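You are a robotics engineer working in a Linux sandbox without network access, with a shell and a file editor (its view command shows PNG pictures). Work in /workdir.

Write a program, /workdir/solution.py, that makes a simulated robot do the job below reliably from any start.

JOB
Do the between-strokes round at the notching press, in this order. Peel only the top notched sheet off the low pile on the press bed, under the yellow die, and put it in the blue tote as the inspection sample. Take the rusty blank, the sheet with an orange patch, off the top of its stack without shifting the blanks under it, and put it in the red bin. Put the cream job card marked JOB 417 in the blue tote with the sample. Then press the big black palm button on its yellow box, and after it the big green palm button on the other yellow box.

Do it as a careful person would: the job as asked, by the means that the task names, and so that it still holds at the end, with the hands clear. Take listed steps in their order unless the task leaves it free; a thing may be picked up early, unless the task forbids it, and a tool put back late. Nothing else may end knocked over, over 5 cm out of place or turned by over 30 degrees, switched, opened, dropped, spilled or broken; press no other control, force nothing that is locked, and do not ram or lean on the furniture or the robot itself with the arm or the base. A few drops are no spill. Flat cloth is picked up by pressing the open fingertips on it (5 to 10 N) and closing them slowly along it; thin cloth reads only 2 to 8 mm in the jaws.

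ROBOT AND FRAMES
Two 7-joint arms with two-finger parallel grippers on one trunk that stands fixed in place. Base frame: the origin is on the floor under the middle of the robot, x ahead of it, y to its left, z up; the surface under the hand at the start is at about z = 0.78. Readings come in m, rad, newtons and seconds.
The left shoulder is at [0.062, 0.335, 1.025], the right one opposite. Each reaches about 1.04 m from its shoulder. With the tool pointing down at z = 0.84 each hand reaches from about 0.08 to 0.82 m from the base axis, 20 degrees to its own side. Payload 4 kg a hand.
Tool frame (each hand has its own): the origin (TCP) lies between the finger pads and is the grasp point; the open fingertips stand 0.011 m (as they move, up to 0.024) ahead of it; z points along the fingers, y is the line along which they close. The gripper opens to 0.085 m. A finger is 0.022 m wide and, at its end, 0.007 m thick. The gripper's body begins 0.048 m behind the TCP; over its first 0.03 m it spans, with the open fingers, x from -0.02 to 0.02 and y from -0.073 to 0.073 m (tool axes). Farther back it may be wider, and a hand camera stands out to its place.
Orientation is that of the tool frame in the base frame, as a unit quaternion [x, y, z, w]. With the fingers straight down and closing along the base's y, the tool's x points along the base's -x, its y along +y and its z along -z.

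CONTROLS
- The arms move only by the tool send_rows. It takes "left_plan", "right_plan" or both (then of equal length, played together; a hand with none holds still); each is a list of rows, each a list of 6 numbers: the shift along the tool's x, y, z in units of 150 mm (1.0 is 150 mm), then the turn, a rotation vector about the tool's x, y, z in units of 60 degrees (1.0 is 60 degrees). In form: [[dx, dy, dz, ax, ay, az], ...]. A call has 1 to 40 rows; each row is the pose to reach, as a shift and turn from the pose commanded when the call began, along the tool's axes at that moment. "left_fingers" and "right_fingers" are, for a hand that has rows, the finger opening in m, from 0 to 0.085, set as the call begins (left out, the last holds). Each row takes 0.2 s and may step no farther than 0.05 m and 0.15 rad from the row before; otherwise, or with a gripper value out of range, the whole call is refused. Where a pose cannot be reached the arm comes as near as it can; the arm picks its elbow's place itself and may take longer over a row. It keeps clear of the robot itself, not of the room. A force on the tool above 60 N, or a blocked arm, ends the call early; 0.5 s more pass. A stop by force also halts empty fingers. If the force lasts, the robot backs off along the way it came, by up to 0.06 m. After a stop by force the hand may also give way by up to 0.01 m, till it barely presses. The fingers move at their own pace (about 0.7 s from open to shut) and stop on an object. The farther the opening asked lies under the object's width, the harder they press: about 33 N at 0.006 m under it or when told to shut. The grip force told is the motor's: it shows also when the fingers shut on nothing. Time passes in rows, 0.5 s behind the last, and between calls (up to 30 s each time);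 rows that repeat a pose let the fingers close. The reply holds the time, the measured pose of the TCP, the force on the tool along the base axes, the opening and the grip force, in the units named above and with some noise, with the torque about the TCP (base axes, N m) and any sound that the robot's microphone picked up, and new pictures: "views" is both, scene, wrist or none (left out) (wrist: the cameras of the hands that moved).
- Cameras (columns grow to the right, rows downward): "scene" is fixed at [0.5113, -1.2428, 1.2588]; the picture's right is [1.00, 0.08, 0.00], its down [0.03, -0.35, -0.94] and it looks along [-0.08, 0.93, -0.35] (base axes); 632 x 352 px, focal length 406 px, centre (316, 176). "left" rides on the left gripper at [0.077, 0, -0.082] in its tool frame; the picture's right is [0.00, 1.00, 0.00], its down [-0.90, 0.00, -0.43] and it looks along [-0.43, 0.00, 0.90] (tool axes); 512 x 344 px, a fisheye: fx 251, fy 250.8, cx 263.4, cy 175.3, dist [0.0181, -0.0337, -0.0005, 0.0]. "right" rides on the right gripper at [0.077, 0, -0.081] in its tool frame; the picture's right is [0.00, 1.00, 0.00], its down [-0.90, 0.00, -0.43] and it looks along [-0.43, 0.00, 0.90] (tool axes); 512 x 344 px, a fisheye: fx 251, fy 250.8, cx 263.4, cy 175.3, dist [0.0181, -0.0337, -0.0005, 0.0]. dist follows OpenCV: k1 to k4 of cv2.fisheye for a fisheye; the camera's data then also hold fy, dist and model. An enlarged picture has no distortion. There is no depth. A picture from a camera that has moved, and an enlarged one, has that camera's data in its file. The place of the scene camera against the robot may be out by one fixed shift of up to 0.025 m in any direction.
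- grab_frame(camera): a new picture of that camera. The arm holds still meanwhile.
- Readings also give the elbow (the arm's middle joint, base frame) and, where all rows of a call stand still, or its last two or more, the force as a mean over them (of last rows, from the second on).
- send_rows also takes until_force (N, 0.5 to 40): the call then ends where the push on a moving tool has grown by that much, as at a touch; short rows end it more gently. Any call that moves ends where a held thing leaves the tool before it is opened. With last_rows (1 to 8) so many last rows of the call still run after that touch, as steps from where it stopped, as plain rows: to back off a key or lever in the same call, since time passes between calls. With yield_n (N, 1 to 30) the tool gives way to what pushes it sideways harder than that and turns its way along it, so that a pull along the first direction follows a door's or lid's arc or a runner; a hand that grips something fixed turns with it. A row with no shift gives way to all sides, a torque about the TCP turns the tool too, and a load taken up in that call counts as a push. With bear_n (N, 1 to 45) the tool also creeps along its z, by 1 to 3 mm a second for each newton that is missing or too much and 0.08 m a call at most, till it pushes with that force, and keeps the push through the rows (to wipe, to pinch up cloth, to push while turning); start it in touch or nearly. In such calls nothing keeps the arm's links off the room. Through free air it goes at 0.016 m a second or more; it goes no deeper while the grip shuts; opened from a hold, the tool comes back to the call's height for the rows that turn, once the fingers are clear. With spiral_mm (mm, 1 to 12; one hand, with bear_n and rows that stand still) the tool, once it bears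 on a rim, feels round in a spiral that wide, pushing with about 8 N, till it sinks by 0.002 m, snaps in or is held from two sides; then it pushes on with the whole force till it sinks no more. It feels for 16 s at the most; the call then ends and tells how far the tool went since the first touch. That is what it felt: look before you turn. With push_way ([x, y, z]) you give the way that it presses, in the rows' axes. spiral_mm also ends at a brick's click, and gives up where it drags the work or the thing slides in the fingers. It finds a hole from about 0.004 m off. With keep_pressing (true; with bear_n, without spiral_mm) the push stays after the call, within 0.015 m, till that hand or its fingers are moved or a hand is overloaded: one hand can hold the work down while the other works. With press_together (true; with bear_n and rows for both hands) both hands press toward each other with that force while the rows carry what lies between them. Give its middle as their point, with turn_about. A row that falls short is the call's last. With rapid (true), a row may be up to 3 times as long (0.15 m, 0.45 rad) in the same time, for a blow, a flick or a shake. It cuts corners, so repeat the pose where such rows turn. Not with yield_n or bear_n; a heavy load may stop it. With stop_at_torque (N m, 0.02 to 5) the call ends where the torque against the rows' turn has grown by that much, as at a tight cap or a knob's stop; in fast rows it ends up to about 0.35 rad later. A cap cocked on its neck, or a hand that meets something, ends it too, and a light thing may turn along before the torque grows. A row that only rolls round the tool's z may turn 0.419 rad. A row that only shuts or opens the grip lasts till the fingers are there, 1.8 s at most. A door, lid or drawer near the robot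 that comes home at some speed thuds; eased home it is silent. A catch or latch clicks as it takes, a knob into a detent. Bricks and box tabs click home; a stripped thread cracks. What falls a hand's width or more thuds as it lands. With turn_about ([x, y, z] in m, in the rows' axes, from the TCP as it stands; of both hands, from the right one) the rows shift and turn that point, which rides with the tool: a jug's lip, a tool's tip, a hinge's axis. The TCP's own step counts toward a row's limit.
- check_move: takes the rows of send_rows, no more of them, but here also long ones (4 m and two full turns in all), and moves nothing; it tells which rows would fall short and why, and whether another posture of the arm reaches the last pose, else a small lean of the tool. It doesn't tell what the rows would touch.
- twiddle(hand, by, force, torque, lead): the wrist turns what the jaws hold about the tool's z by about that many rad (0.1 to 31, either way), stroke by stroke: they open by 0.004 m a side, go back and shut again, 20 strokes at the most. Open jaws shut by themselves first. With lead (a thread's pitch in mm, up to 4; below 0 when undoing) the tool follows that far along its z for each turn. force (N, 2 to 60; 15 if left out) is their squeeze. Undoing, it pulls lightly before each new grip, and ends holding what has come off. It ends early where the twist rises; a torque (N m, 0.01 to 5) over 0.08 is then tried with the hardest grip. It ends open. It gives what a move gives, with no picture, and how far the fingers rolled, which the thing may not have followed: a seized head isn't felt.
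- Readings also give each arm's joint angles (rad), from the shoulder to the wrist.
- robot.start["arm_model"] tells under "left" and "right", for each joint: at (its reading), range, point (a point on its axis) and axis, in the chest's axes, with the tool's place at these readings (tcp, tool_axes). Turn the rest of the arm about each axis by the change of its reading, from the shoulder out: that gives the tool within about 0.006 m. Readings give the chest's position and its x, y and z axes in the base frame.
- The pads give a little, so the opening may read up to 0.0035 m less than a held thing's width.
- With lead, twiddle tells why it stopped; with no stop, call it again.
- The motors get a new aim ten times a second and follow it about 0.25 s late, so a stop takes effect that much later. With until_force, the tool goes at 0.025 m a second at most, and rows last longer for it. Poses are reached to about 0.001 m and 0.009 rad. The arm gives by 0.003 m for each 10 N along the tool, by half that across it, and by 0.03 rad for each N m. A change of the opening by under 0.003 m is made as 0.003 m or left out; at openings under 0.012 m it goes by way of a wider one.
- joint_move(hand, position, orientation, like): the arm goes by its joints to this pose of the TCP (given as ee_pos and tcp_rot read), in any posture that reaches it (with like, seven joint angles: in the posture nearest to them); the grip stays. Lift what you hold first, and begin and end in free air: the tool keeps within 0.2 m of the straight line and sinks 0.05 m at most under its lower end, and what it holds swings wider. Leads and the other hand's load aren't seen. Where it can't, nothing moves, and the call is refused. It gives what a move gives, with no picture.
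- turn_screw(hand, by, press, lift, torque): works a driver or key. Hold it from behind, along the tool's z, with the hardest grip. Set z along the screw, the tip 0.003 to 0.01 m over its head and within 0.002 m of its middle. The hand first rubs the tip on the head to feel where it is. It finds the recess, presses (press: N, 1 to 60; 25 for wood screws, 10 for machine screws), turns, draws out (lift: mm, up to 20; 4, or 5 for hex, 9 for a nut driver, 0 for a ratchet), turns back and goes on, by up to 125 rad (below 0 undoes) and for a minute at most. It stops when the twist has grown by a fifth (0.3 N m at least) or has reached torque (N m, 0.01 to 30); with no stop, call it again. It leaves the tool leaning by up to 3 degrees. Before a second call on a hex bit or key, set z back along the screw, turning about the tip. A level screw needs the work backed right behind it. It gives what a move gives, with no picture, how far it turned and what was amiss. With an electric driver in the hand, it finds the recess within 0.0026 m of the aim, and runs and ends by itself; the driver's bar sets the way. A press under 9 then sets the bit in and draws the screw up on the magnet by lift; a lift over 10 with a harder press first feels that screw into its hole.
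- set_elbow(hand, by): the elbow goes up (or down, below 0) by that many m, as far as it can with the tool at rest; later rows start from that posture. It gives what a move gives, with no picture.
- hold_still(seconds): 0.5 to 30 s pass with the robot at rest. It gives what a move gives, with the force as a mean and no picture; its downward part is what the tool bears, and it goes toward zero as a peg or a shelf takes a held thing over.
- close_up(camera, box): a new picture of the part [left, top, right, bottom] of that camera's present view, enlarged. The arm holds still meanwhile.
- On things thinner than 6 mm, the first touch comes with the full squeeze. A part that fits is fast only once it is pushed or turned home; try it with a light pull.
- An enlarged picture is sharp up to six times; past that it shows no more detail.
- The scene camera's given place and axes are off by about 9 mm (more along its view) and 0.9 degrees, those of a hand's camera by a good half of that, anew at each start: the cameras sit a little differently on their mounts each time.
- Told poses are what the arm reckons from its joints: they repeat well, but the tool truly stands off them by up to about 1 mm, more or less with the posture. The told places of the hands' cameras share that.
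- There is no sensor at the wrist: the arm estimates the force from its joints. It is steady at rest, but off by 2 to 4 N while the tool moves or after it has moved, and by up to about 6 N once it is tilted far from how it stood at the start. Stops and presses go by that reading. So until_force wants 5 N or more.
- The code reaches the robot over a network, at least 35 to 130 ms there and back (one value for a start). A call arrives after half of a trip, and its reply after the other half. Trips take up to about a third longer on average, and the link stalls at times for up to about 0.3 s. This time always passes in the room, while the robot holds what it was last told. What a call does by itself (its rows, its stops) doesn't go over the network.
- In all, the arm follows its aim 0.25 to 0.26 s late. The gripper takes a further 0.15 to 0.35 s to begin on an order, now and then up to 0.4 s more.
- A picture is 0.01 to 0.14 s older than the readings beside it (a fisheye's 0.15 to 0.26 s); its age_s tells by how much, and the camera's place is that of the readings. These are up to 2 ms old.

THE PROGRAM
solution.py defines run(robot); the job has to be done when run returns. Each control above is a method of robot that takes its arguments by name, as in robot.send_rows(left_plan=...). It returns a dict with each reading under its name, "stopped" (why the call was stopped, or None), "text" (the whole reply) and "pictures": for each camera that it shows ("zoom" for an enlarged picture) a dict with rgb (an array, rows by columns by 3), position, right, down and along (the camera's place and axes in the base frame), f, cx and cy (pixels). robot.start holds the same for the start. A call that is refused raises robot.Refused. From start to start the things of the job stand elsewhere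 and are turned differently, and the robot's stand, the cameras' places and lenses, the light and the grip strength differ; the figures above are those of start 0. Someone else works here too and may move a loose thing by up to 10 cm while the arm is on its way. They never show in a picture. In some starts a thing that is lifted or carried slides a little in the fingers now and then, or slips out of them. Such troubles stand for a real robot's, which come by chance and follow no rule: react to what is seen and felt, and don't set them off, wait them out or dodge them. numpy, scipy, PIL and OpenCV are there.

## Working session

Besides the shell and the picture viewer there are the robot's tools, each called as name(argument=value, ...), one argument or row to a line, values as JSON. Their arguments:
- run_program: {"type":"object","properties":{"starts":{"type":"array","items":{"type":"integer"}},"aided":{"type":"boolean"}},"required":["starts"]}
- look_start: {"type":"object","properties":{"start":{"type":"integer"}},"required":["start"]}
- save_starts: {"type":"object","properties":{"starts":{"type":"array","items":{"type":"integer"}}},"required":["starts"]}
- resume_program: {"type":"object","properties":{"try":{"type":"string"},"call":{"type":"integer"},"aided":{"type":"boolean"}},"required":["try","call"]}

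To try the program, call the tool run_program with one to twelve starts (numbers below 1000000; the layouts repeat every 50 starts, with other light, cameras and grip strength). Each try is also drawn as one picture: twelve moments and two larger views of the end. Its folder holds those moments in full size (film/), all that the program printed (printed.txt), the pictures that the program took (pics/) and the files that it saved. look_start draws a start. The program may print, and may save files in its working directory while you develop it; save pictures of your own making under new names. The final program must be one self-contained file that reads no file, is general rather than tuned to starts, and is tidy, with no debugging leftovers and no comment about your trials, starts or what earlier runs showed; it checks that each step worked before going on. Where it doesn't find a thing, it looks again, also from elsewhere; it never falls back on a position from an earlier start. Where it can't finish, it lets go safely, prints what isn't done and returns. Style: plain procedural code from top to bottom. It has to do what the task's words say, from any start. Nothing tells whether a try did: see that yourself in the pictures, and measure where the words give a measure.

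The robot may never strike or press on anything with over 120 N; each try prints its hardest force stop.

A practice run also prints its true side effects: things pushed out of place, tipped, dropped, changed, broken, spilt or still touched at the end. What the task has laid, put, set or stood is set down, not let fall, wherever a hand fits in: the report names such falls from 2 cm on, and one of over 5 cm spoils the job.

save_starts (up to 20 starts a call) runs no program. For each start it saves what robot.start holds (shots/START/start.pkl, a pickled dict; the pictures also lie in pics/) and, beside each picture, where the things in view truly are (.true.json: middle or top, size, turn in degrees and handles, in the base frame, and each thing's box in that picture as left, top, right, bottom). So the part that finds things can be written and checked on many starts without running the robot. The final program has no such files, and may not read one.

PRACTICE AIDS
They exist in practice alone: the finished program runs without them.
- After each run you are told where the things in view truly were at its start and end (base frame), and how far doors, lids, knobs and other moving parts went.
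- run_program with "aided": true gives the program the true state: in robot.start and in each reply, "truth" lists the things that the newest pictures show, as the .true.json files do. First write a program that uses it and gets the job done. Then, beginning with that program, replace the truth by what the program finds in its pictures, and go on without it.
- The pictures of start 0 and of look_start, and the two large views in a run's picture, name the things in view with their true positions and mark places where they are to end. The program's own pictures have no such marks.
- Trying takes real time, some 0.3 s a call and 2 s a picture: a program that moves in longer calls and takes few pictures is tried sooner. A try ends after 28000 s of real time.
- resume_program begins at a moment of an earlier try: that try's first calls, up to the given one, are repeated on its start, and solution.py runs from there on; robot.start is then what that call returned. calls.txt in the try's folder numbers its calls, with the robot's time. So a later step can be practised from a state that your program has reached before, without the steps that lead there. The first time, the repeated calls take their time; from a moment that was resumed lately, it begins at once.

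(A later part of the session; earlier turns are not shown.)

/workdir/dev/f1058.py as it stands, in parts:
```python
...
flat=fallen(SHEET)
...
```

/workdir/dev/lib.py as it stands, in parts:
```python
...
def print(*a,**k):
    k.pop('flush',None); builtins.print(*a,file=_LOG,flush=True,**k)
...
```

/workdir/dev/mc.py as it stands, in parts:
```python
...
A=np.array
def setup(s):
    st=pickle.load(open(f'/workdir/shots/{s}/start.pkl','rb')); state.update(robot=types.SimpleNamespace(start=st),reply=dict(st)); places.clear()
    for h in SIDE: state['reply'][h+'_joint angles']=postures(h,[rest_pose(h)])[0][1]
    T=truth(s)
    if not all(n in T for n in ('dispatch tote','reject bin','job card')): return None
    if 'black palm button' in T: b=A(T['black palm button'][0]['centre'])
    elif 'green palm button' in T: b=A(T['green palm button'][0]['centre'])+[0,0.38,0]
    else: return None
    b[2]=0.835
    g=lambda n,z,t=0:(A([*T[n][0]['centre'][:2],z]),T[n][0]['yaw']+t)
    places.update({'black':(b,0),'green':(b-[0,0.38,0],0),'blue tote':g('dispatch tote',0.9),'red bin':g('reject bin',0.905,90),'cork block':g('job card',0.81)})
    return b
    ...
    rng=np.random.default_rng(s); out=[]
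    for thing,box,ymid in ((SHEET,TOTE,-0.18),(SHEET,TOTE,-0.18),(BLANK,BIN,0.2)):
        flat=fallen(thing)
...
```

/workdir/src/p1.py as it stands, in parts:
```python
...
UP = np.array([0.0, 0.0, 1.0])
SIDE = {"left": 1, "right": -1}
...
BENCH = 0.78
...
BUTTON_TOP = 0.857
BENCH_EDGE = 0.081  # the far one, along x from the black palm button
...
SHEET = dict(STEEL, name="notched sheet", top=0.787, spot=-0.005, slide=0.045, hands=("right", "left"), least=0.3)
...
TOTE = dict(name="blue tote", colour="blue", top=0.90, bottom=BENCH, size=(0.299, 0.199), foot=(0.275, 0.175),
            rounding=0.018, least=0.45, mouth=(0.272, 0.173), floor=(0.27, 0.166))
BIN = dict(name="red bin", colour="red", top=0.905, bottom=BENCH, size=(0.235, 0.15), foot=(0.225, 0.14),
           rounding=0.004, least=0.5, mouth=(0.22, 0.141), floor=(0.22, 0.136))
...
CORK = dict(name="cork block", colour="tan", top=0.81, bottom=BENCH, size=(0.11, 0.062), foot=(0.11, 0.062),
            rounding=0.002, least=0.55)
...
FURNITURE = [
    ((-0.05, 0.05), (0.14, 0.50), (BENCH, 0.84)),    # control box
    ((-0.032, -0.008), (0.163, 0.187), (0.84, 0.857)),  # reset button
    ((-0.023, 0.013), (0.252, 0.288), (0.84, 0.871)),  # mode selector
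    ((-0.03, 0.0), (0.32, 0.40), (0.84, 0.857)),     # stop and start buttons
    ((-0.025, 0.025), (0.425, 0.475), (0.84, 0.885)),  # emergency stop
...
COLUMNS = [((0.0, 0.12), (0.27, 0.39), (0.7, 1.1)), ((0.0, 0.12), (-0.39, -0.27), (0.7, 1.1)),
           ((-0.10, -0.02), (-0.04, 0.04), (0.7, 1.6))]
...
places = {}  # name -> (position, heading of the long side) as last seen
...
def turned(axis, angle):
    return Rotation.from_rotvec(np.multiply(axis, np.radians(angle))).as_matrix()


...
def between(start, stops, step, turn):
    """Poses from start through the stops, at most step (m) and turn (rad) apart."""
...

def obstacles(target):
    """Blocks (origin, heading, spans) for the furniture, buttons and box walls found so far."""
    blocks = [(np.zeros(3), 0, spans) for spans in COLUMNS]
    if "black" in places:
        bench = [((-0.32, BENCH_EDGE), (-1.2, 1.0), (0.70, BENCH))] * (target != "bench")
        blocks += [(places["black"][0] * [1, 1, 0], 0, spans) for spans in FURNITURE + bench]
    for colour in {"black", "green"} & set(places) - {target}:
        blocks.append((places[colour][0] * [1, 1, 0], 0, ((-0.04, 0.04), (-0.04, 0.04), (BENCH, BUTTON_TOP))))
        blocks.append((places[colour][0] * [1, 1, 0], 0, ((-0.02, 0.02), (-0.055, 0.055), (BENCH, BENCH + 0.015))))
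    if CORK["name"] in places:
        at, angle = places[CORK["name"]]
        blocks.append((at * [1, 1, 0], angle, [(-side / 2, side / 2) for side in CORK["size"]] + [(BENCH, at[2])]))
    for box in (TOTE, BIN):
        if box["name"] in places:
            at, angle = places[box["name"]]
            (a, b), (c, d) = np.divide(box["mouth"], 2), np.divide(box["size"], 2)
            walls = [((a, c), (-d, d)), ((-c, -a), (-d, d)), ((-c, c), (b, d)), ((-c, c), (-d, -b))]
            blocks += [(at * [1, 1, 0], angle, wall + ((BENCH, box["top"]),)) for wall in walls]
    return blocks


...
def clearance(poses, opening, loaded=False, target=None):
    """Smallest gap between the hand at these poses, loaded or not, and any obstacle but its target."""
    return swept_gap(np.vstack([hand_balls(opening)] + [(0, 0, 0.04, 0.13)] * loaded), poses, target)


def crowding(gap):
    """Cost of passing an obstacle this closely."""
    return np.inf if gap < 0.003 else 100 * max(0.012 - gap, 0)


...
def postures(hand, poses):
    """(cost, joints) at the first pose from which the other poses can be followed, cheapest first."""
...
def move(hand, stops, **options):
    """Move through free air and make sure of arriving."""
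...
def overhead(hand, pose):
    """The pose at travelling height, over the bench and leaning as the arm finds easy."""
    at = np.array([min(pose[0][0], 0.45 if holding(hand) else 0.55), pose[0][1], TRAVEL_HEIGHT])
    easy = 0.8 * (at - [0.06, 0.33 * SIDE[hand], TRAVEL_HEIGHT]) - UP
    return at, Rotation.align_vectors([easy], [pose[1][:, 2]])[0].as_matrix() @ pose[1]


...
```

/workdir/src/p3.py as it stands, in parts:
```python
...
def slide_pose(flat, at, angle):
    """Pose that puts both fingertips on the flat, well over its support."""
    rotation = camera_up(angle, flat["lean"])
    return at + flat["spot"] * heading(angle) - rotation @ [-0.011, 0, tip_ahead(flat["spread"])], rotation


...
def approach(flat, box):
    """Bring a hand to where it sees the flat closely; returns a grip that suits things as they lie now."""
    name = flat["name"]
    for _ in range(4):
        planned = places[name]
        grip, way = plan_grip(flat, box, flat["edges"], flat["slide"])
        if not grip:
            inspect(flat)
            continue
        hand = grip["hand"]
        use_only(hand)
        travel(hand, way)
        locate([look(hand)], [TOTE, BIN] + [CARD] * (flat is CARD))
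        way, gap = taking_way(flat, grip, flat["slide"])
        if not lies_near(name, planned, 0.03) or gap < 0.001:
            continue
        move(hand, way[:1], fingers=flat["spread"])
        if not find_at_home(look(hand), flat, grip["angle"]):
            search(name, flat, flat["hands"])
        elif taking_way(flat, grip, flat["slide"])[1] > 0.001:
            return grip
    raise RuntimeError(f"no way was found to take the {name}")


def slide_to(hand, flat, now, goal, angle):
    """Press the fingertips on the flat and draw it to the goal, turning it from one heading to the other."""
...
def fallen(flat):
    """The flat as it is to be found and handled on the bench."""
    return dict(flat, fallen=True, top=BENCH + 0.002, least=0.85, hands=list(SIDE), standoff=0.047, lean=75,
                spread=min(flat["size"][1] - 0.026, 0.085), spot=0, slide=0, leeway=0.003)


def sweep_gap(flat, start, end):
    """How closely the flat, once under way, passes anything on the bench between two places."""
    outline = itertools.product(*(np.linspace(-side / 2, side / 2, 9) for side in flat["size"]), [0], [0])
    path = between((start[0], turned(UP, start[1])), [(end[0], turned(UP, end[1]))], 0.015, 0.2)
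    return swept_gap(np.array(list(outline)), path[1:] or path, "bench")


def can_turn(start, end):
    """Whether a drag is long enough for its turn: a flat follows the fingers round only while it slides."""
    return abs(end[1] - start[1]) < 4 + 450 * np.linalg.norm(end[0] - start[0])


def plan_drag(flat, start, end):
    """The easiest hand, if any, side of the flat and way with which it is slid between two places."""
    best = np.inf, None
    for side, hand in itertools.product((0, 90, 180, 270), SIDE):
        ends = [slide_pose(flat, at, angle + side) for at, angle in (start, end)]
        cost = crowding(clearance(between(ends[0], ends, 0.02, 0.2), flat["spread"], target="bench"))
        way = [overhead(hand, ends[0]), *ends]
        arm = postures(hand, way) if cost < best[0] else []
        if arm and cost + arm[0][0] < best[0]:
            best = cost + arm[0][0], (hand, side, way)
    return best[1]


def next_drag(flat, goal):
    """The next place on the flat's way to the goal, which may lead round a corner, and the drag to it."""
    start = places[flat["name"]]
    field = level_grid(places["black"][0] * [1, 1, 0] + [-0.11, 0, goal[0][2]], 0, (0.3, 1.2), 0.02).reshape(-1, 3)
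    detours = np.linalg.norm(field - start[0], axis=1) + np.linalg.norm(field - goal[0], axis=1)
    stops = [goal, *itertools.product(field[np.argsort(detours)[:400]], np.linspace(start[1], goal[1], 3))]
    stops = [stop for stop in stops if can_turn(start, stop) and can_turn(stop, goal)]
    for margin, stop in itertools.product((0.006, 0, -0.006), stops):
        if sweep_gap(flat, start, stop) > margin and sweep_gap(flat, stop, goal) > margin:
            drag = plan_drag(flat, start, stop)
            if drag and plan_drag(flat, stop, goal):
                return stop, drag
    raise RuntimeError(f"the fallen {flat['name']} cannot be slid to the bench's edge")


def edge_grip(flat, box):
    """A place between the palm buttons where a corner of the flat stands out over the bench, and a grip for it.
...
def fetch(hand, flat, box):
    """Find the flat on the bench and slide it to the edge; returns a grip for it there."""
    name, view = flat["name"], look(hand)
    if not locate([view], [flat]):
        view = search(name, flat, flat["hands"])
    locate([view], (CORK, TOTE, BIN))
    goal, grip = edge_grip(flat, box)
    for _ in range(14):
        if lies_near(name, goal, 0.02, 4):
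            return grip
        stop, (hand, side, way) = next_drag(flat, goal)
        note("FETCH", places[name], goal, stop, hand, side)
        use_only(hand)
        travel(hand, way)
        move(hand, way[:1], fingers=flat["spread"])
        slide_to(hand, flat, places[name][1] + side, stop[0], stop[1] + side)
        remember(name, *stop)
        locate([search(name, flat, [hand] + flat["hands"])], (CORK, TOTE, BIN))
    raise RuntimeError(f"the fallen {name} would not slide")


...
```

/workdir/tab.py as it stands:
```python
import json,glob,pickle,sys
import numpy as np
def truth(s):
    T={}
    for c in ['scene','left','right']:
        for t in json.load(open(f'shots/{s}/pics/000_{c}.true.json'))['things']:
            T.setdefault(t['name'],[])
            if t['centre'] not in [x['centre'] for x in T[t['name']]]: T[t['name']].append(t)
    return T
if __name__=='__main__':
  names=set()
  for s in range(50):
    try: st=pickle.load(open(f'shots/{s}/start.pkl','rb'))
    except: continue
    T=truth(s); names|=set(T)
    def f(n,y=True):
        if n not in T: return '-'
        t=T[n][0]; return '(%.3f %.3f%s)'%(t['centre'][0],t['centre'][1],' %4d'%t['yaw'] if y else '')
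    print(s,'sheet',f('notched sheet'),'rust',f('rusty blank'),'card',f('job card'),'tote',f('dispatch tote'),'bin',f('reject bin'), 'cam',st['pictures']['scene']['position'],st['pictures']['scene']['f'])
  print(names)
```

```bash
cd /workdir; python - <<'E'
import re
p='src/p3.py'; s=open(p).read()
old=s[s.index('def plan_drag(flat, start, end):'):s.index('def next_drag(flat, goal):')]
new='''def plan_drag(flat, start, end):
    """The easiest hand, if any, with its stance, side of the flat and way, to slide it between two places."""
    best = np.inf, None
    for share, lean, side in itertools.product((1, 0.6), (75, 62, 88), (0, 90, 180, 270)):
        stance = dict(flat, lean=lean, spread=share * flat["spread"])
        ends = [slide_pose(stance, at, angle + side) for at, angle in (start, end)]
        gap = clearance(between(ends[0], ends, 0.02, 0.2), stance["spread"], target="bench")
        cost = crowding(gap) + 3 * (1 - share) + 0.03 * abs(lean - flat["lean"])
        for hand in SIDE:
            way = [overhead(hand, ends[0]), *ends]
            arm = postures(hand, way) if cost < best[0] else []
            if arm and cost + arm[0][0] < best[0]:
                best = cost + arm[0][0], (hand, stance, side, way)
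    return best[1]


'''
s=s.replace(old,new)
s=s.replace('stop, (hand, side, way) = next_drag(flat, goal)','stop, (hand, stance, side, way) = next_drag(flat, goal)')
s=s.replace('''        move(hand, way[:1], fingers=flat["spread"])
        slide_to(hand, flat, places[name][1] + side, stop[0], stop[1] + side)''','''        move(hand, way[:1], fingers=stance["spread"])
        slide_to(hand, stance, places[name][1] + side, stop[0], stop[1] + side)''')
open(p,'w').write(s)
E
cat > dev/diag.py <<'E'
import sys
args=sys.argv[1:]; sys.argv=['x','src','0','0']
exec(open('/workdir/dev/mc.py').read())
import matplotlib; matplotlib.use('Agg'); import matplotlib.pyplot as plt
E
python -c "import matplotlib" ; python dev/f1058.py 2>&1 | head -3 | cut -c1-200
cat > dev/map.py <<'E'
import sys
args=sys.argv[1:]; sys.argv=['x','src','0','0']
exec(open('/workdir/dev/mc.py').read())
tiles=[]
for s in range(50):
    b=setup(s); im=np.full((130,300,3),255,np.uint8)
    px=lambda p:(int(150-(p[1]-b[1]+0.15)*200),int(30-(p[0]-b[0])*200))
    if b is not None:
        for o,a,sp in obstacles(None):
            c=[o+turned(UP,a)@[x,y,0] for x,y in ((sp[0][0],sp[1][0]),(sp[0][1],sp[1][0]),(sp[0][1],sp[1][1]),(sp[0][0],sp[1][1]))]
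            cv2.polylines(im,[np.array([px(p) for p in c])],True,(0,0,0),1)
        for n,col in (('blue tote',(255,0,0)),('red bin',(0,0,255))): cv2.circle(im,px(places[n][0]),6,col,-1)
    cv2.putText(im,str(s),(2,14),0,0.5,(0,120,0),1); cv2.rectangle(im,(0,0),(299,129),(180,180,180),1); tiles.append(im)
cv2.imwrite('/tmp/map.png',np.vstack([np.hstack(tiles[i:i+5]) for i in range(0,50,5)]))
E
python dev/map.py
```

```text
(array([ 0.467, -0.13 ,  0.782]), -77) (array([ 0.5714, -0.133 ,  0.782 ]), -60) {'hand': 'right', 'angle': 120, 'length': 0.185, 'width': 0.12, 'depth': 0.033, 'hold': 0.033, 'pitch': 49, 'roll': -1,
gap start -0.0012661678192417841 goal 0.01061215847095586 direct -0.0018060146456449003 True True
(array([ 0.515, -0.15 ,  0.782]), np.float64(-77.0))
[]Traceback (most recent call last):
  File "<string>", line 1, in <module>
    import matplotlib
ModuleNotFoundError: No module named 'matplotlib'
```

View /tmp/map.png

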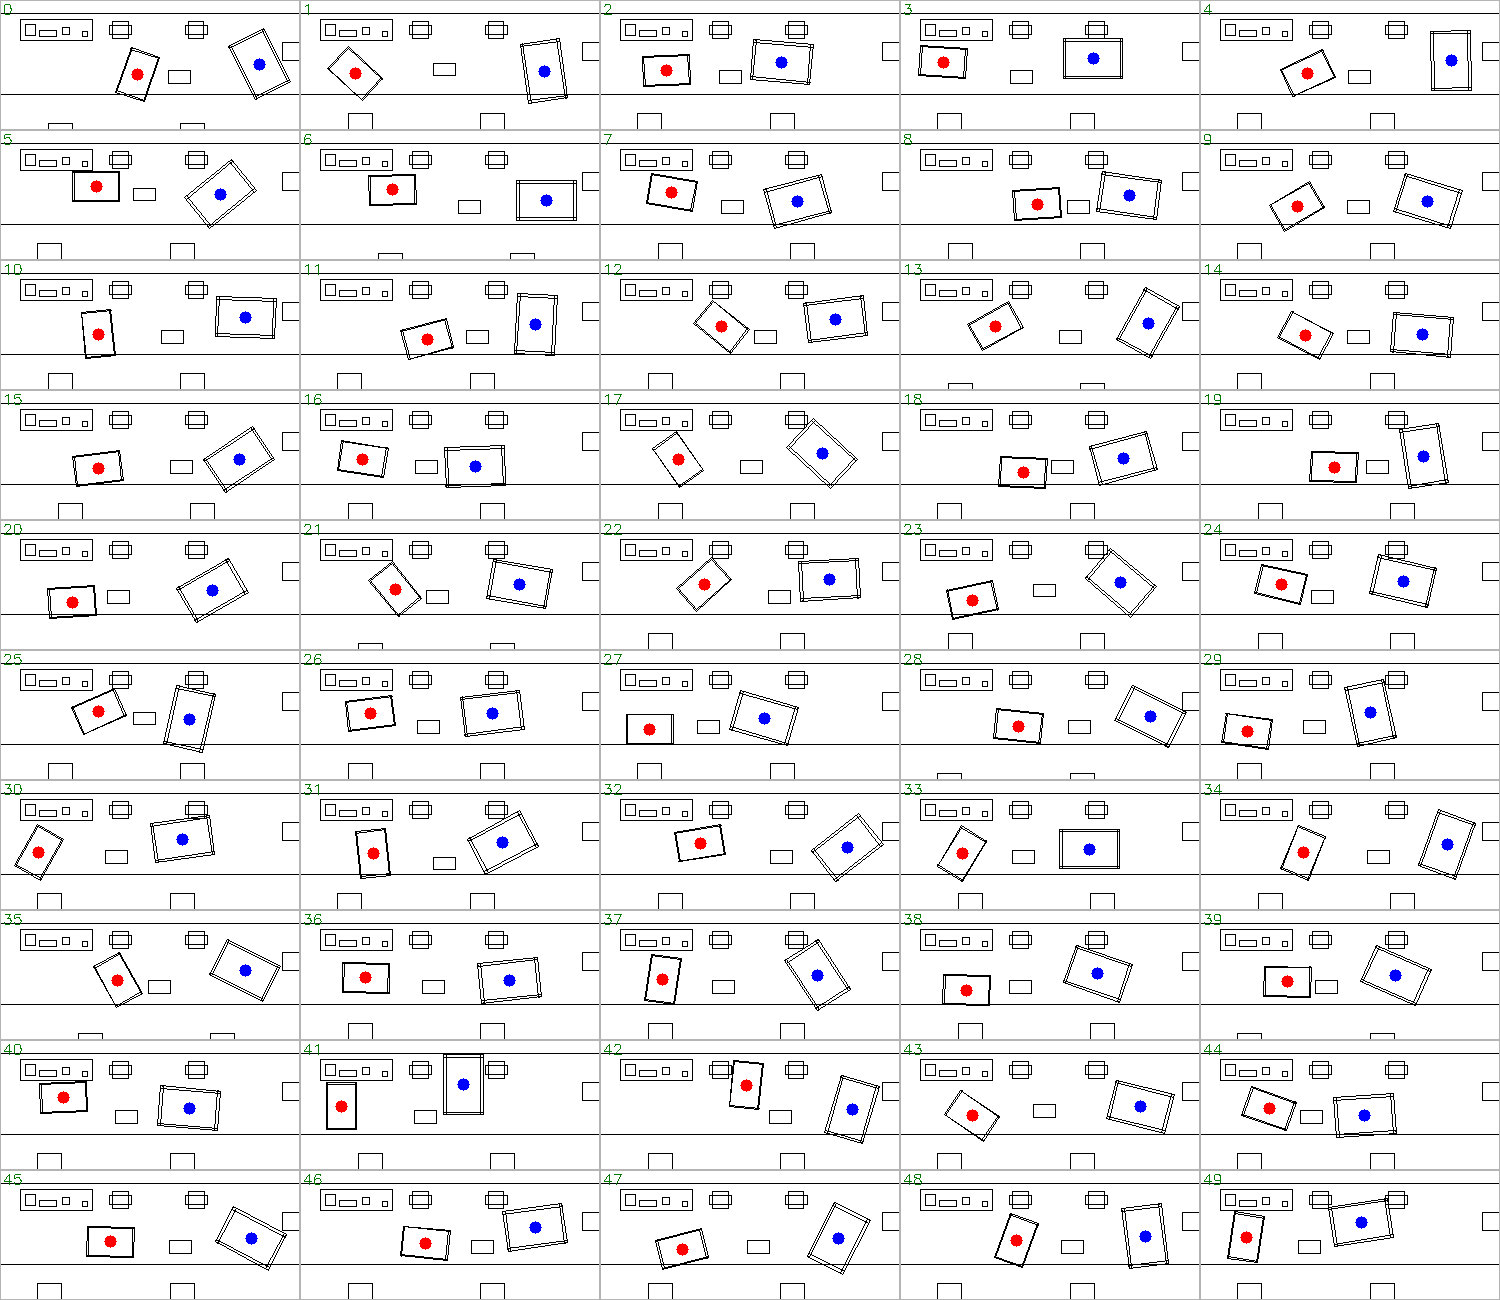

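```bash
cd /workdir; sed -i 's/for thing,box,ymid in ((SHEET,TOTE,-0.18),(SHEET,TOTE,-0.18),(BLANK,BIN,0.2)):/for thing,box,ymid in ((SHEET,TOTE,-0.18),(SHEET,TOTE,-0.18),(BLANK,BIN,0.2))[:int(sys.argv[4]) if sys.argv[4:] else 3]:/' dev/mc.py
export OMP_NUM_THREADS=1 OPENBLAS_NUM_THREADS=1; (timeout 560 python dev/mc.py src 0 25 2 > /tmp/mcB0.txt & timeout 560 python dev/mc.py src 25 50 2 > /tmp/mcB1.txt; wait); cat /tmp/mcB0.txt /tmp/mcB1.txt
```

```text
0 via (-0.062 -0.189 103) 6s | ok (-0.011 -0.224 91) 2s
1 ok (-0.093 -0.177 84) 2s | ok (-0.083 -0.178 80) 2s
2 DRAG (-0.126 -0.217 82) 111s | DRAG (-0.096 -0.235 99) 114s
3 DRAG (-0.155 -0.359 98) 125s | ok (-0.134 -0.082 90) 12s
4 ok (-0.010 -0.192 123) 2s | ok (-0.034 -0.170 58) 2s
5 via (-0.026 -0.186 67) 2s | ok (-0.055 -0.214 76) 2s
6 via (-0.106 -0.269 87) 2s | via (-0.149 -0.160 101) 2s
7 via (-0.064 -0.159 85) 3s | via (-0.090 -0.146 97) 2s
25 ok (-0.002 -0.218 135) 2s | via (-0.084 -0.179 51) 7s
26 DRAG (-0.062 -0.200 117) 120s | DRAG (-0.140 -0.176 104) 112s
27 via (-0.010 -0.213 66) 12s | via (-0.001 -0.157 78) 12s
28 via (-0.025 -0.171 85) 2s | ok (-0.112 -0.220 97) 2s
29 ROOM (-0.103 -0.183 101) 0s | ROOM (-0.115 0.029 96) 0s
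```

```bash
cd /workdir; cat > dev/diag.py <<'E'
import sys
args=sys.argv[1:]; sys.argv=['x','src','0','0']
exec(open('/workdir/dev/mc.py').read())
tiles=[]
for spec in args:
    s,x,y,a=map(float,spec.split(','))
    b=setup(int(s)); flat=fallen(SHEET); start=places[flat['name']]=(A([b[0]+x,b[1]+y,0.782]),a)
    im=np.full((450,700,3),255,np.uint8)
    px=lambda p:(int(350-(p[1]-b[1]+0.2)*1000),int(130-(p[0]-b[0])*1000))
    def rect(o,a,sp,col):
        c=[o+turned(UP,a)@[x,y,0] for x,y in ((sp[0][0],sp[1][0]),(sp[0][1],sp[1][0]),(sp[0][1],sp[1][1]),(sp[0][0],sp[1][1]))]
        cv2.polylines(im,[np.array([px(p) for p in c])],True,col,1)
    for o,a,sp in obstacles(None): rect(o,a,sp,(0,0,0))
    half=[(-v/2,v/2) for v in flat['size']]
    rect(*start,half,(0,0,255))
    try:
        goal,grip=edge_grip(flat,TOTE); rect(*goal,half,(0,160,0))
        print(spec,'goal',goal[0]-b,goal[1],'gaps',sweep_gap(flat,start,start),sweep_gap(flat,goal,goal),sweep_gap(flat,start,goal),can_turn(start,goal),[plan_drag(flat,p,q) is not None for p,q in ((start,start),(goal,goal),(start,goal))])
    except RuntimeError as e: print(spec,e)
    tiles.append(im)
tiles+=[np.zeros_like(im)]*(len(tiles)%2)
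cv2.imwrite('/tmp/map.png',np.vstack([np.hstack(tiles[i:i+2]) for i in range(0,len(tiles),2)]))
E
python dev/diag.py 2,-0.126,-0.217,82 2,-0.096,-0.235,99 3,-0.155,-0.359,98 26,-0.062,-0.2,117 26,-0.14,-0.176,104 29,-0.103,-0.183,101
```

```text
[]
2,-0.126,-0.217,82 goal [ 0.036 -0.163 -0.053] 120.0 gaps -0.0019999999999998908 0.010612158470955948 -0.0019999999999998908 True [False, True, False]
2,-0.096,-0.235,99 goal [ 0.036 -0.163 -0.053] 120.0 gaps -0.0019999999999998908 0.010612158470955948 -0.0019999999999998908 True [False, True, False]
3,-0.155,-0.359,98 goal [ 0.036 -0.163 -0.053] 120.0 gaps 0.0032104040366997405 0.010612158470955948 -0.0020000000000000018 True [True, True, False]
26,-0.062,-0.2,117 goal [ 0.036 -0.163 -0.053] 120.0 gaps -0.0019999999999998908 0.010612158470955957 -0.0019999999999998908 True [False, True, False]
26,-0.14,-0.176,104 goal [ 0.036 -0.163 -0.053] 120.0 gaps -0.0019999999999998908 0.010612158470955957 -0.0019999999999998908 True [False, True, False]
29,-0.103,-0.183,101 there is no room to take the fallen notched sheet
```

View /tmp/map.png

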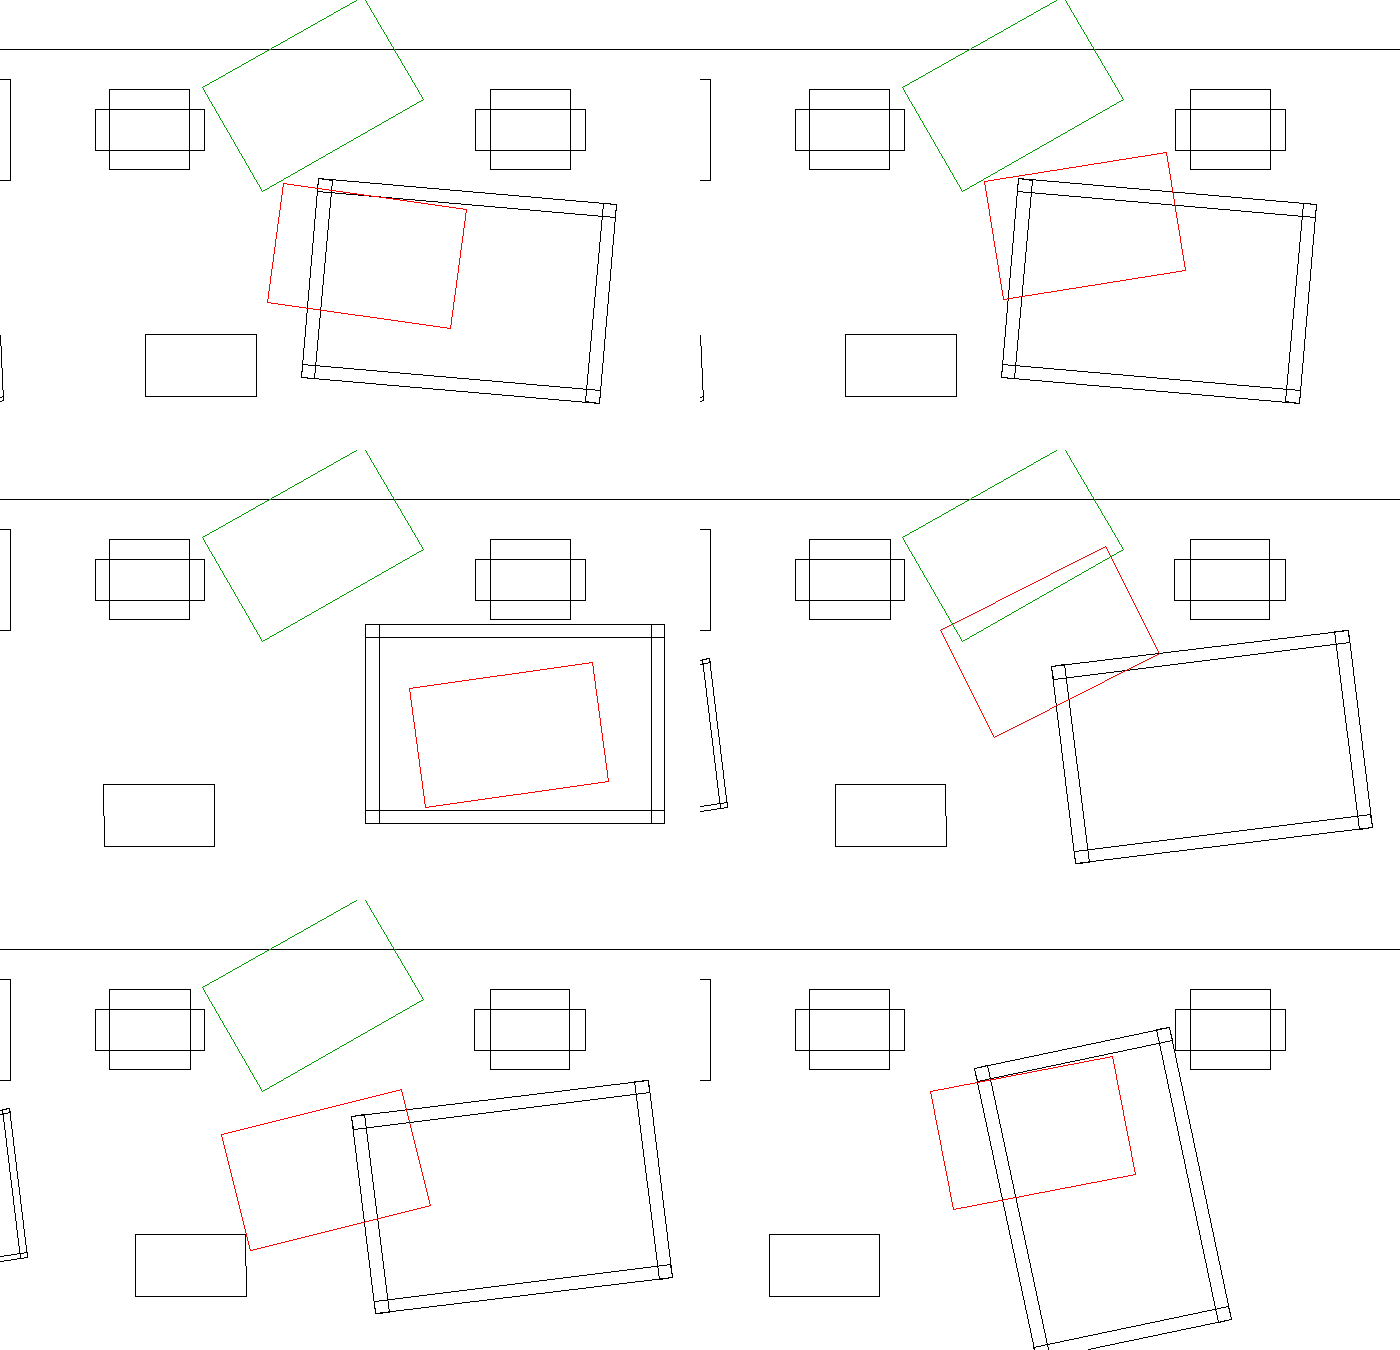

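```bash
cd /workdir; grep -H -i "left the tool\|thud" runs/0[4-7]*/log.txt | grep -v "^runs/058\|^runs/072\|^runs/073" | sed 's/np.float64//g; s/  */ /g; s/runs.//; s/.log.txt//' | cut -c1-200 | head -50; ls -d runs/0[4-8]*/ | wc -l; for d in runs/06[89]* runs/07[01]* runs/080*; do echo -n "$(basename $d):$(tail -1 $d/calls.txt | cut -d' ' -f2) "; done
```

```text
040_start188: 75 163.2 r send_rows send<pinch_up<take [ 0.7356 -0.122 0.7915] F [-1.9 1.3 4.6] w 0.0276 1.6 the held thing left the tool
040_start188:104 215.3 r send_rows send<pinch_up<take [ 0.7357 -0.1226 0.7919] F [-4. 1.8 6.1] w 0.0257 8.4 the held thing left the tool
040_start191: 76 169.5 r send_rows send<pinch_up<take [ 0.7434 -0.1495 0.7913] F [0.9 1.7 1.8] w 0.0315 1.1 the held thing left the tool
040_start205:116 240.5 l send_rows send<move<set_down [0.4244 0.0619 0.9106] F [-0.6 0.7 1. ] w 0.0008 19.9 the held thing left the tool
040_start205:TROUBLE the left hand did not arrive (stopped in row 10 (left hand): the held thing left the tool; the commanded pose is now the measured one)
040_start205:FAILED the left hand did not arrive (stopped in row 10 (left hand): the held thing left the tool; the commanded pose is now the measured one)
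040_start209: 71 166.2 r joint_move joints_to<travel<hover [ 0.3693 -0.5563 1.1686] F [-0.1 -0.3 -0.8] w 0.0 25.0 [-0.3 0. 0.4 1.5 -0.1 1.5 -1.1] the held thing left the tool heard: thud
040_start209:TROUBLE the right arm was stopped on its way (stopped (right hand): the held thing left the tool; the commanded pose is now the measured one)
040_start209:145 308.9 r send_rows send<move<hover [ 0.3403 -0.5207 1.0071] F [-0.9 0.4 -2.1] w 0.0 24.9 the held thing left the tool
040_start209:TROUBLE the right hand did not arrive (stopped in row 6 (right hand): the held thing left the tool; the commanded pose is now the measured one)
040_start210: 69 158.7 r send_rows send<pinch_up<take [ 0.7318 -0.1727 0.8082] F [ 0. -0.6 6.5] w 0.0124 33.8 the held thing left the tool
040_start210: 87 192.5 r send_rows send<pinch_up<take [ 0.7291 -0.1727 0.7917] F [-0.4 -0.6 0.5] w 0.02 15.0 the held thing left the tool
041_start188: 6 184.0 r send_rows send [ 0.7317 -0.1231 0.7958] F [-2.5 2.3 8.4] w 0.0204 21.5 the held thing left the tool
041_start188: 7 185.3 r send_rows send [ 0.7358 -0.1222 0.814 ] F [-3.6 1.7 9. ] w 0.0113 30.8 the held thing left the tool
042_start191: 7 166.1 r send_rows send [ 0.7482 -0.181 0.806 ] F [ 0.4 2.4 -0.7] w 0.0 33.4 the held thing left the tool
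042_start191:107 358.1 r send_rows send [ 0.7605 -0.1836 0.818 ] F [-0.2 1.2 -1.8] w 0.0 33.7 the held thing left the tool
043_start188:154 356.1 r send_rows pinch_up<take<transfer [0.3013 0.0094 0.8958] F [-1.3 -0.8 6.2] w 0.0031 25.5 the held thing left the tool
043_start191:131 278.4 l send_rows send<move<rise [0.6347 0.2975 1.0055] F [-0.5 2.2 -1.5] w 0.0 33.5 the held thing left the tool
043_start191:TROUBLE the left hand did not arrive (stopped in row 3 (left hand): the held thing left the tool; the commanded pose is now the measured one)
043_start211:139 300.1 l send_rows send<pinch_up<take [0.6455 0.194 0.9471] F [ 1.5 -1.6 -1.2] w 0.0328 0.7 heard: thud, thud, thud
043_start211:199 424.4 r send_rows pinch_up<take<transfer [ 0.3571 -0.3092 0.8885] F [-0.3 -2.7 -0.3] w 0.0 31.9 the held thing left the tool
043_start212:105 242.2 l joint_move joints_to<travel<hover [0.3824 0.1929 1.2044] F [-0.1 0.3 -0.3] w 0.0 28.4 [ 0.3 -0. -0.4 1.4 0.3 1.6 0.8] the held thing left the tool heard: thud
043_start212:TROUBLE the left arm was stopped on its way (stopped (left hand): the held thing left the tool; the commanded pose is now the measured one)
044_start214:124 282.6 l send_rows send<move<rise [0.6145 0.1967 1.0306] F [-0.1 0.7 1.3] w 0.0 23.3 the held thing left the tool
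044_start214:TROUBLE the left hand did not arrive (stopped in row 4 (left hand): the held thing left the tool; the commanded pose is now the measured one)
046_start214: 8 285.8 l send_rows send [0.6238 0.1953 1.0164] F [ 0.1 1.9 -0.1] w 0.0 23.3 the held thing left the tool
048_start214: 42 353.1 l send_rows send<pinch_up [0.6077 0.201 0.8703] F [0. 0. 0.7] w 0.0 22.3 the held thing left the tool
051_start241:134 289.2 l send_rows send<pinch_up<transfer [0.6177 0.296 0.8719] F [0.1 0.3 0.7] w 0.0 15.4 the held thing left the tool
053_start222:147 332.4 r send_rows send<touch<set_down [ 0.3887 -0.5395 0.8658] F [ 1.5 -0.9 1.9] w 0.0 18.6 the held thing left the tool
053_start223: 80 185.7 r joint_move joints_to<travel<hover [ 0.5342 -0.284 1.1376] F [-0.5 0.6 1. ] w 0.0 1.2 [-0.4 0.2 -0.7 1.4 0.2 1.2 1.3] the held thing left the tool heard: thud
053_start223:TROUBLE the right arm was stopped on its way (stopped (right hand): the held thing left the tool; the commanded pose is now the measured one)
053_start241: 85 196.5 r send_rows send<pinch_up<transfer [ 0.7388 -0.1262 0.8163] F [ 0.5 -1.3 0.3] w 0.0 17.0 the held thing left the tool
053_start241:123 268.1 r send_rows send<pinch_up<transfer [ 0.7352 -0.1289 0.807 ] F [ 1. -2.4 -0.3] w 0.0 17.0 the held thing left the tool
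053_start241:160 338.2 r send_rows send<pinch_up<transfer [ 0.7385 -0.1279 0.8152] F [ 0.6 -0.4 -1.2] w 0.0 19.4 the held thing left the tool
053_start241:198 409.0 r send_rows send<pinch_up<transfer [ 0.7366 -0.1284 0.8088] F [-0.3 -0.8 -0.2] w 0.0 19.3 the held thing left the tool
054_start226:135 323.7 r send_rows send<move<rise [ 0.3565 -0.0106 1.0204] F [-0.2 -1.9 1. ] w 0.0 19.8 the held thing left the tool
054_start226:TROUBLE the right hand did not arrive (stopped in row 7 (right hand): the held thing left the tool; the commanded pose is now the measured one)
054_start231:102 236.9 l send_rows send<move<rise [0.5492 0.196 1.1303] F [-0.7 0.2 3.1] w 0.0 34.3 the held thing left the tool
054_start231:TROUBLE the left hand did not arrive (stopped in row 9 (left hand): the held thing left the tool; the commanded pose is now the measured one)
055_start232: 78 180.3 r send_rows send<drop<transfer [ 0.6274 -0.1267 0.9715] F [ 0.3 -0.9 -1.7] w 0.0048 0.1 heard: thud, thud
055_start232:122 259.5 l send_rows send<drop<transfer [0.4318 0.2066 1.1155] F [0.7 0.4 0.3] w 0.0048 0.1 heard: thud
055_start232:155 327.5 r send_rows pinch_up<transfer [ 0.3014 -0.1628 0.9258] F [ 0.7 -0.7 -2.4] w 0.0 32.1 the held thing left the tool
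055_start233: 89 204.1 r send_rows send<drop<transfer [ 0.4843 -0.5261 1.1951] F [-0.3 0.8 -0.4] w 0.0048 0.0 heard: thud, thud
055_start233:132 286.1 l send_rows send<drop<transfer [0.3596 0.3494 1.1658] F [ 0.3 -0.7 -0.8] w 0.0048 0.1 heard: thud
055_start233:166 353.5 r send_rows send<drop<transfer [0.249 0.0585 1.1293] F [-0.9 0.2 0.4] w 0.0048 0.1 heard: thud
055_start234: 70 171.8 r send_rows send<drop<transfer [ 0.5745 -0.1266 1.0175] F [1.1 0.4 1.3] w 0.0048 0.0 heard: thud, thud
055_start234:139 314.1 r send_rows send<drop<transfer [ 0.2963 -0.1482 1.0613] F [1.6 0.8 1.4] w 0.0048 0.0 heard: thud
055_start235: 74 186.7 r send_rows send<drop<transfer [ 0.5403 -0.4573 1.1763] F [ 0.6 2.4 -1.1] w 0.0048 0.1 heard: thud, thud, thud
055_start235: 75 188.5 r send_rows send<drop<transfer [ 0.5404 -0.4571 1.1764] F [ 0.5 2.4 -1.1] w 0.0 28.7 heard: thud
055_start235:121 288.5 l joint_move joints_to<travel<transfer [ 0.4991 -0.0144 1.2422] F [ 1.9 -1.6 2.7] w 0.0 27.9 [ 0. 0.2 -0.5 1.3 -0.4 1. -0.5] the held thing left the tool heard: thud, thud
220
068_start1031:427.1 068_start1032:455.2 068_start1033:425.8 068_start1034:435.6 068_start1035:407.0 068_start1036:452.6 068_start1037:440.1 068_start1038:449.6 068_start1039:450.3 068_start1040:408.1 069_start1041:171.8 069_start1042:459.1 069_start1043:441.2 069_start1044:447.1 069_start1045:435.9 069_start1046:395.1 069_start1047:680.7 069_start1048:426.1 069_start1049:406.9 069_start1050:404.3 070_start1041:167.5 070_start1047:415.6 080_start1051:420.8 080_start1052:407.2 080_start1053:394.4 080_start1054:408.8 080_start1055:426.0 080_start1056:752.4 080_start1057:431.7 080_start1058:251.1 080_start1059:412.6 080_start1060:393.6 
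```

```bash
cd /workdir; python - <<'E'
p='src/p1.py'; s=open(p).read()
old=s[s.index('def obstacles(target):'):s.index('def crowding(gap):')]
new='''def obstacles(target):
    """Blocks (origin, heading, spans) for all that was found so far but the target; of boxes, their walls."""
    blocks = [(np.zeros(3), 0, spans) for spans in COLUMNS]
    if "black" in places:
        bench = [((-0.32, BENCH_EDGE), (-1.2, 1.0), (0.70, BENCH))] * (target != "bench")
        blocks += [(places["black"][0] * [1, 1, 0], 0, spans) for spans in FURNITURE + bench]
    for colour in {"black", "green"} & set(places) - {target}:
        blocks.append((places[colour][0] * [1, 1, 0], 0, ((-0.04, 0.04), (-0.04, 0.04), (BENCH, BUTTON_TOP))))
        blocks.append((places[colour][0] * [1, 1, 0], 0, ((-0.02, 0.02), (-0.055, 0.055), (BENCH, BENCH + 0.015))))
    if CORK["name"] in places:
        blocks.append(solid(CORK))
    for box in (TOTE, BIN):
        if box["name"] in places and target != "boxes":
            at, angle = places[box["name"]]
            (a, b), (c, d) = np.divide(box["mouth"], 2), np.divide(box["size"], 2)
            walls = [((a, c), (-d, d)), ((-c, -a), (-d, d)), ((-c, c), (b, d)), ((-c, c), (-d, -b))]
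            blocks += [(at * [1, 1, 0], angle, wall + ((BENCH, box["top"]),)) for wall in walls]
    return blocks
'''
print(old)
E
grep -n "swept_gap\|obstacles(" src/p*.py
```

```text
def obstacles(target):
    """Blocks (origin, heading, spans) for the furniture, buttons and box walls found so far."""
    blocks = [(np.zeros(3), 0, spans) for spans in COLUMNS]
    if "black" in places:
        bench = [((-0.32, BENCH_EDGE), (-1.2, 1.0), (0.70, BENCH))] * (target != "bench")
        blocks += [(places["black"][0] * [1, 1, 0], 0, spans) for spans in FURNITURE + bench]
    for colour in {"black", "green"} & set(places) - {target}:
        blocks.append((places[colour][0] * [1, 1, 0], 0, ((-0.04, 0.04), (-0.04, 0.04), (BENCH, BUTTON_TOP))))
        blocks.append((places[colour][0] * [1, 1, 0], 0, ((-0.02, 0.02), (-0.055, 0.055), (BENCH, BENCH + 0.015))))
    if CORK["name"] in places:
        at, angle = places[CORK["name"]]
        blocks.append((at * [1, 1, 0], angle, [(-side / 2, side / 2) for side in CORK["size"]] + [(BENCH, at[2])]))
    for box in (TOTE, BIN):
        if box["name"] in places:
            at, angle = places[box["name"]]
            (a, b), (c, d) = np.divide(box["mouth"], 2), np.divide(box["size"], 2)
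            walls = [((a, c), (-d, d)), ((-c, -a), (-d, d)), ((-c, c), (b, d)), ((-c, c), (-d, -b))]
            blocks += [(at * [1, 1, 0], angle, wall + ((BENCH, box["top"]),)) for wall in walls]
    return blocks


def swept_gap(balls, poses, target=None):
    """Smallest gap between spheres that ride through these poses and any obstacle but the target."""
    points = np.array([p + balls[:, :3] @ rotation.T for p, rotation in poses])
    gap = 1.0
    for origin, angle, spans in obstacles(target):
        low, high = np.transpose(spans)
        local = (points - origin) @ turned(UP, angle)
        outside = np.maximum(low - local, local - high)
        distance = np.linalg.norm(np.maximum(outside, 0), axis=2) + np.minimum(outside.max(axis=2), 0)
        gap = min(gap, (distance - balls[:, 3]).min())
    return gap


def clearance(poses, opening, loaded=False, target=None):
    """Smallest gap between the hand at these poses, loaded or not, and any obstacle but its target."""
    return swept_gap(np.vstack([hand_balls(opening)] + [(0, 0, 0.04, 0.13)] * loaded), poses, target)



src/p1.py:134:def obstacles(target):
src/p1.py:155:def swept_gap(balls, poses, target=None):
src/p1.py:159:    for origin, angle, spans in obstacles(target):
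src/p1.py:170:    return swept_gap(np.vstack([hand_balls(opening)] + [(0, 0, 0.04, 0.13)] * loaded), poses, target)
src/p3.py:242:    return swept_gap(np.array(list(outline)), path[1:] or path, "bench")
```

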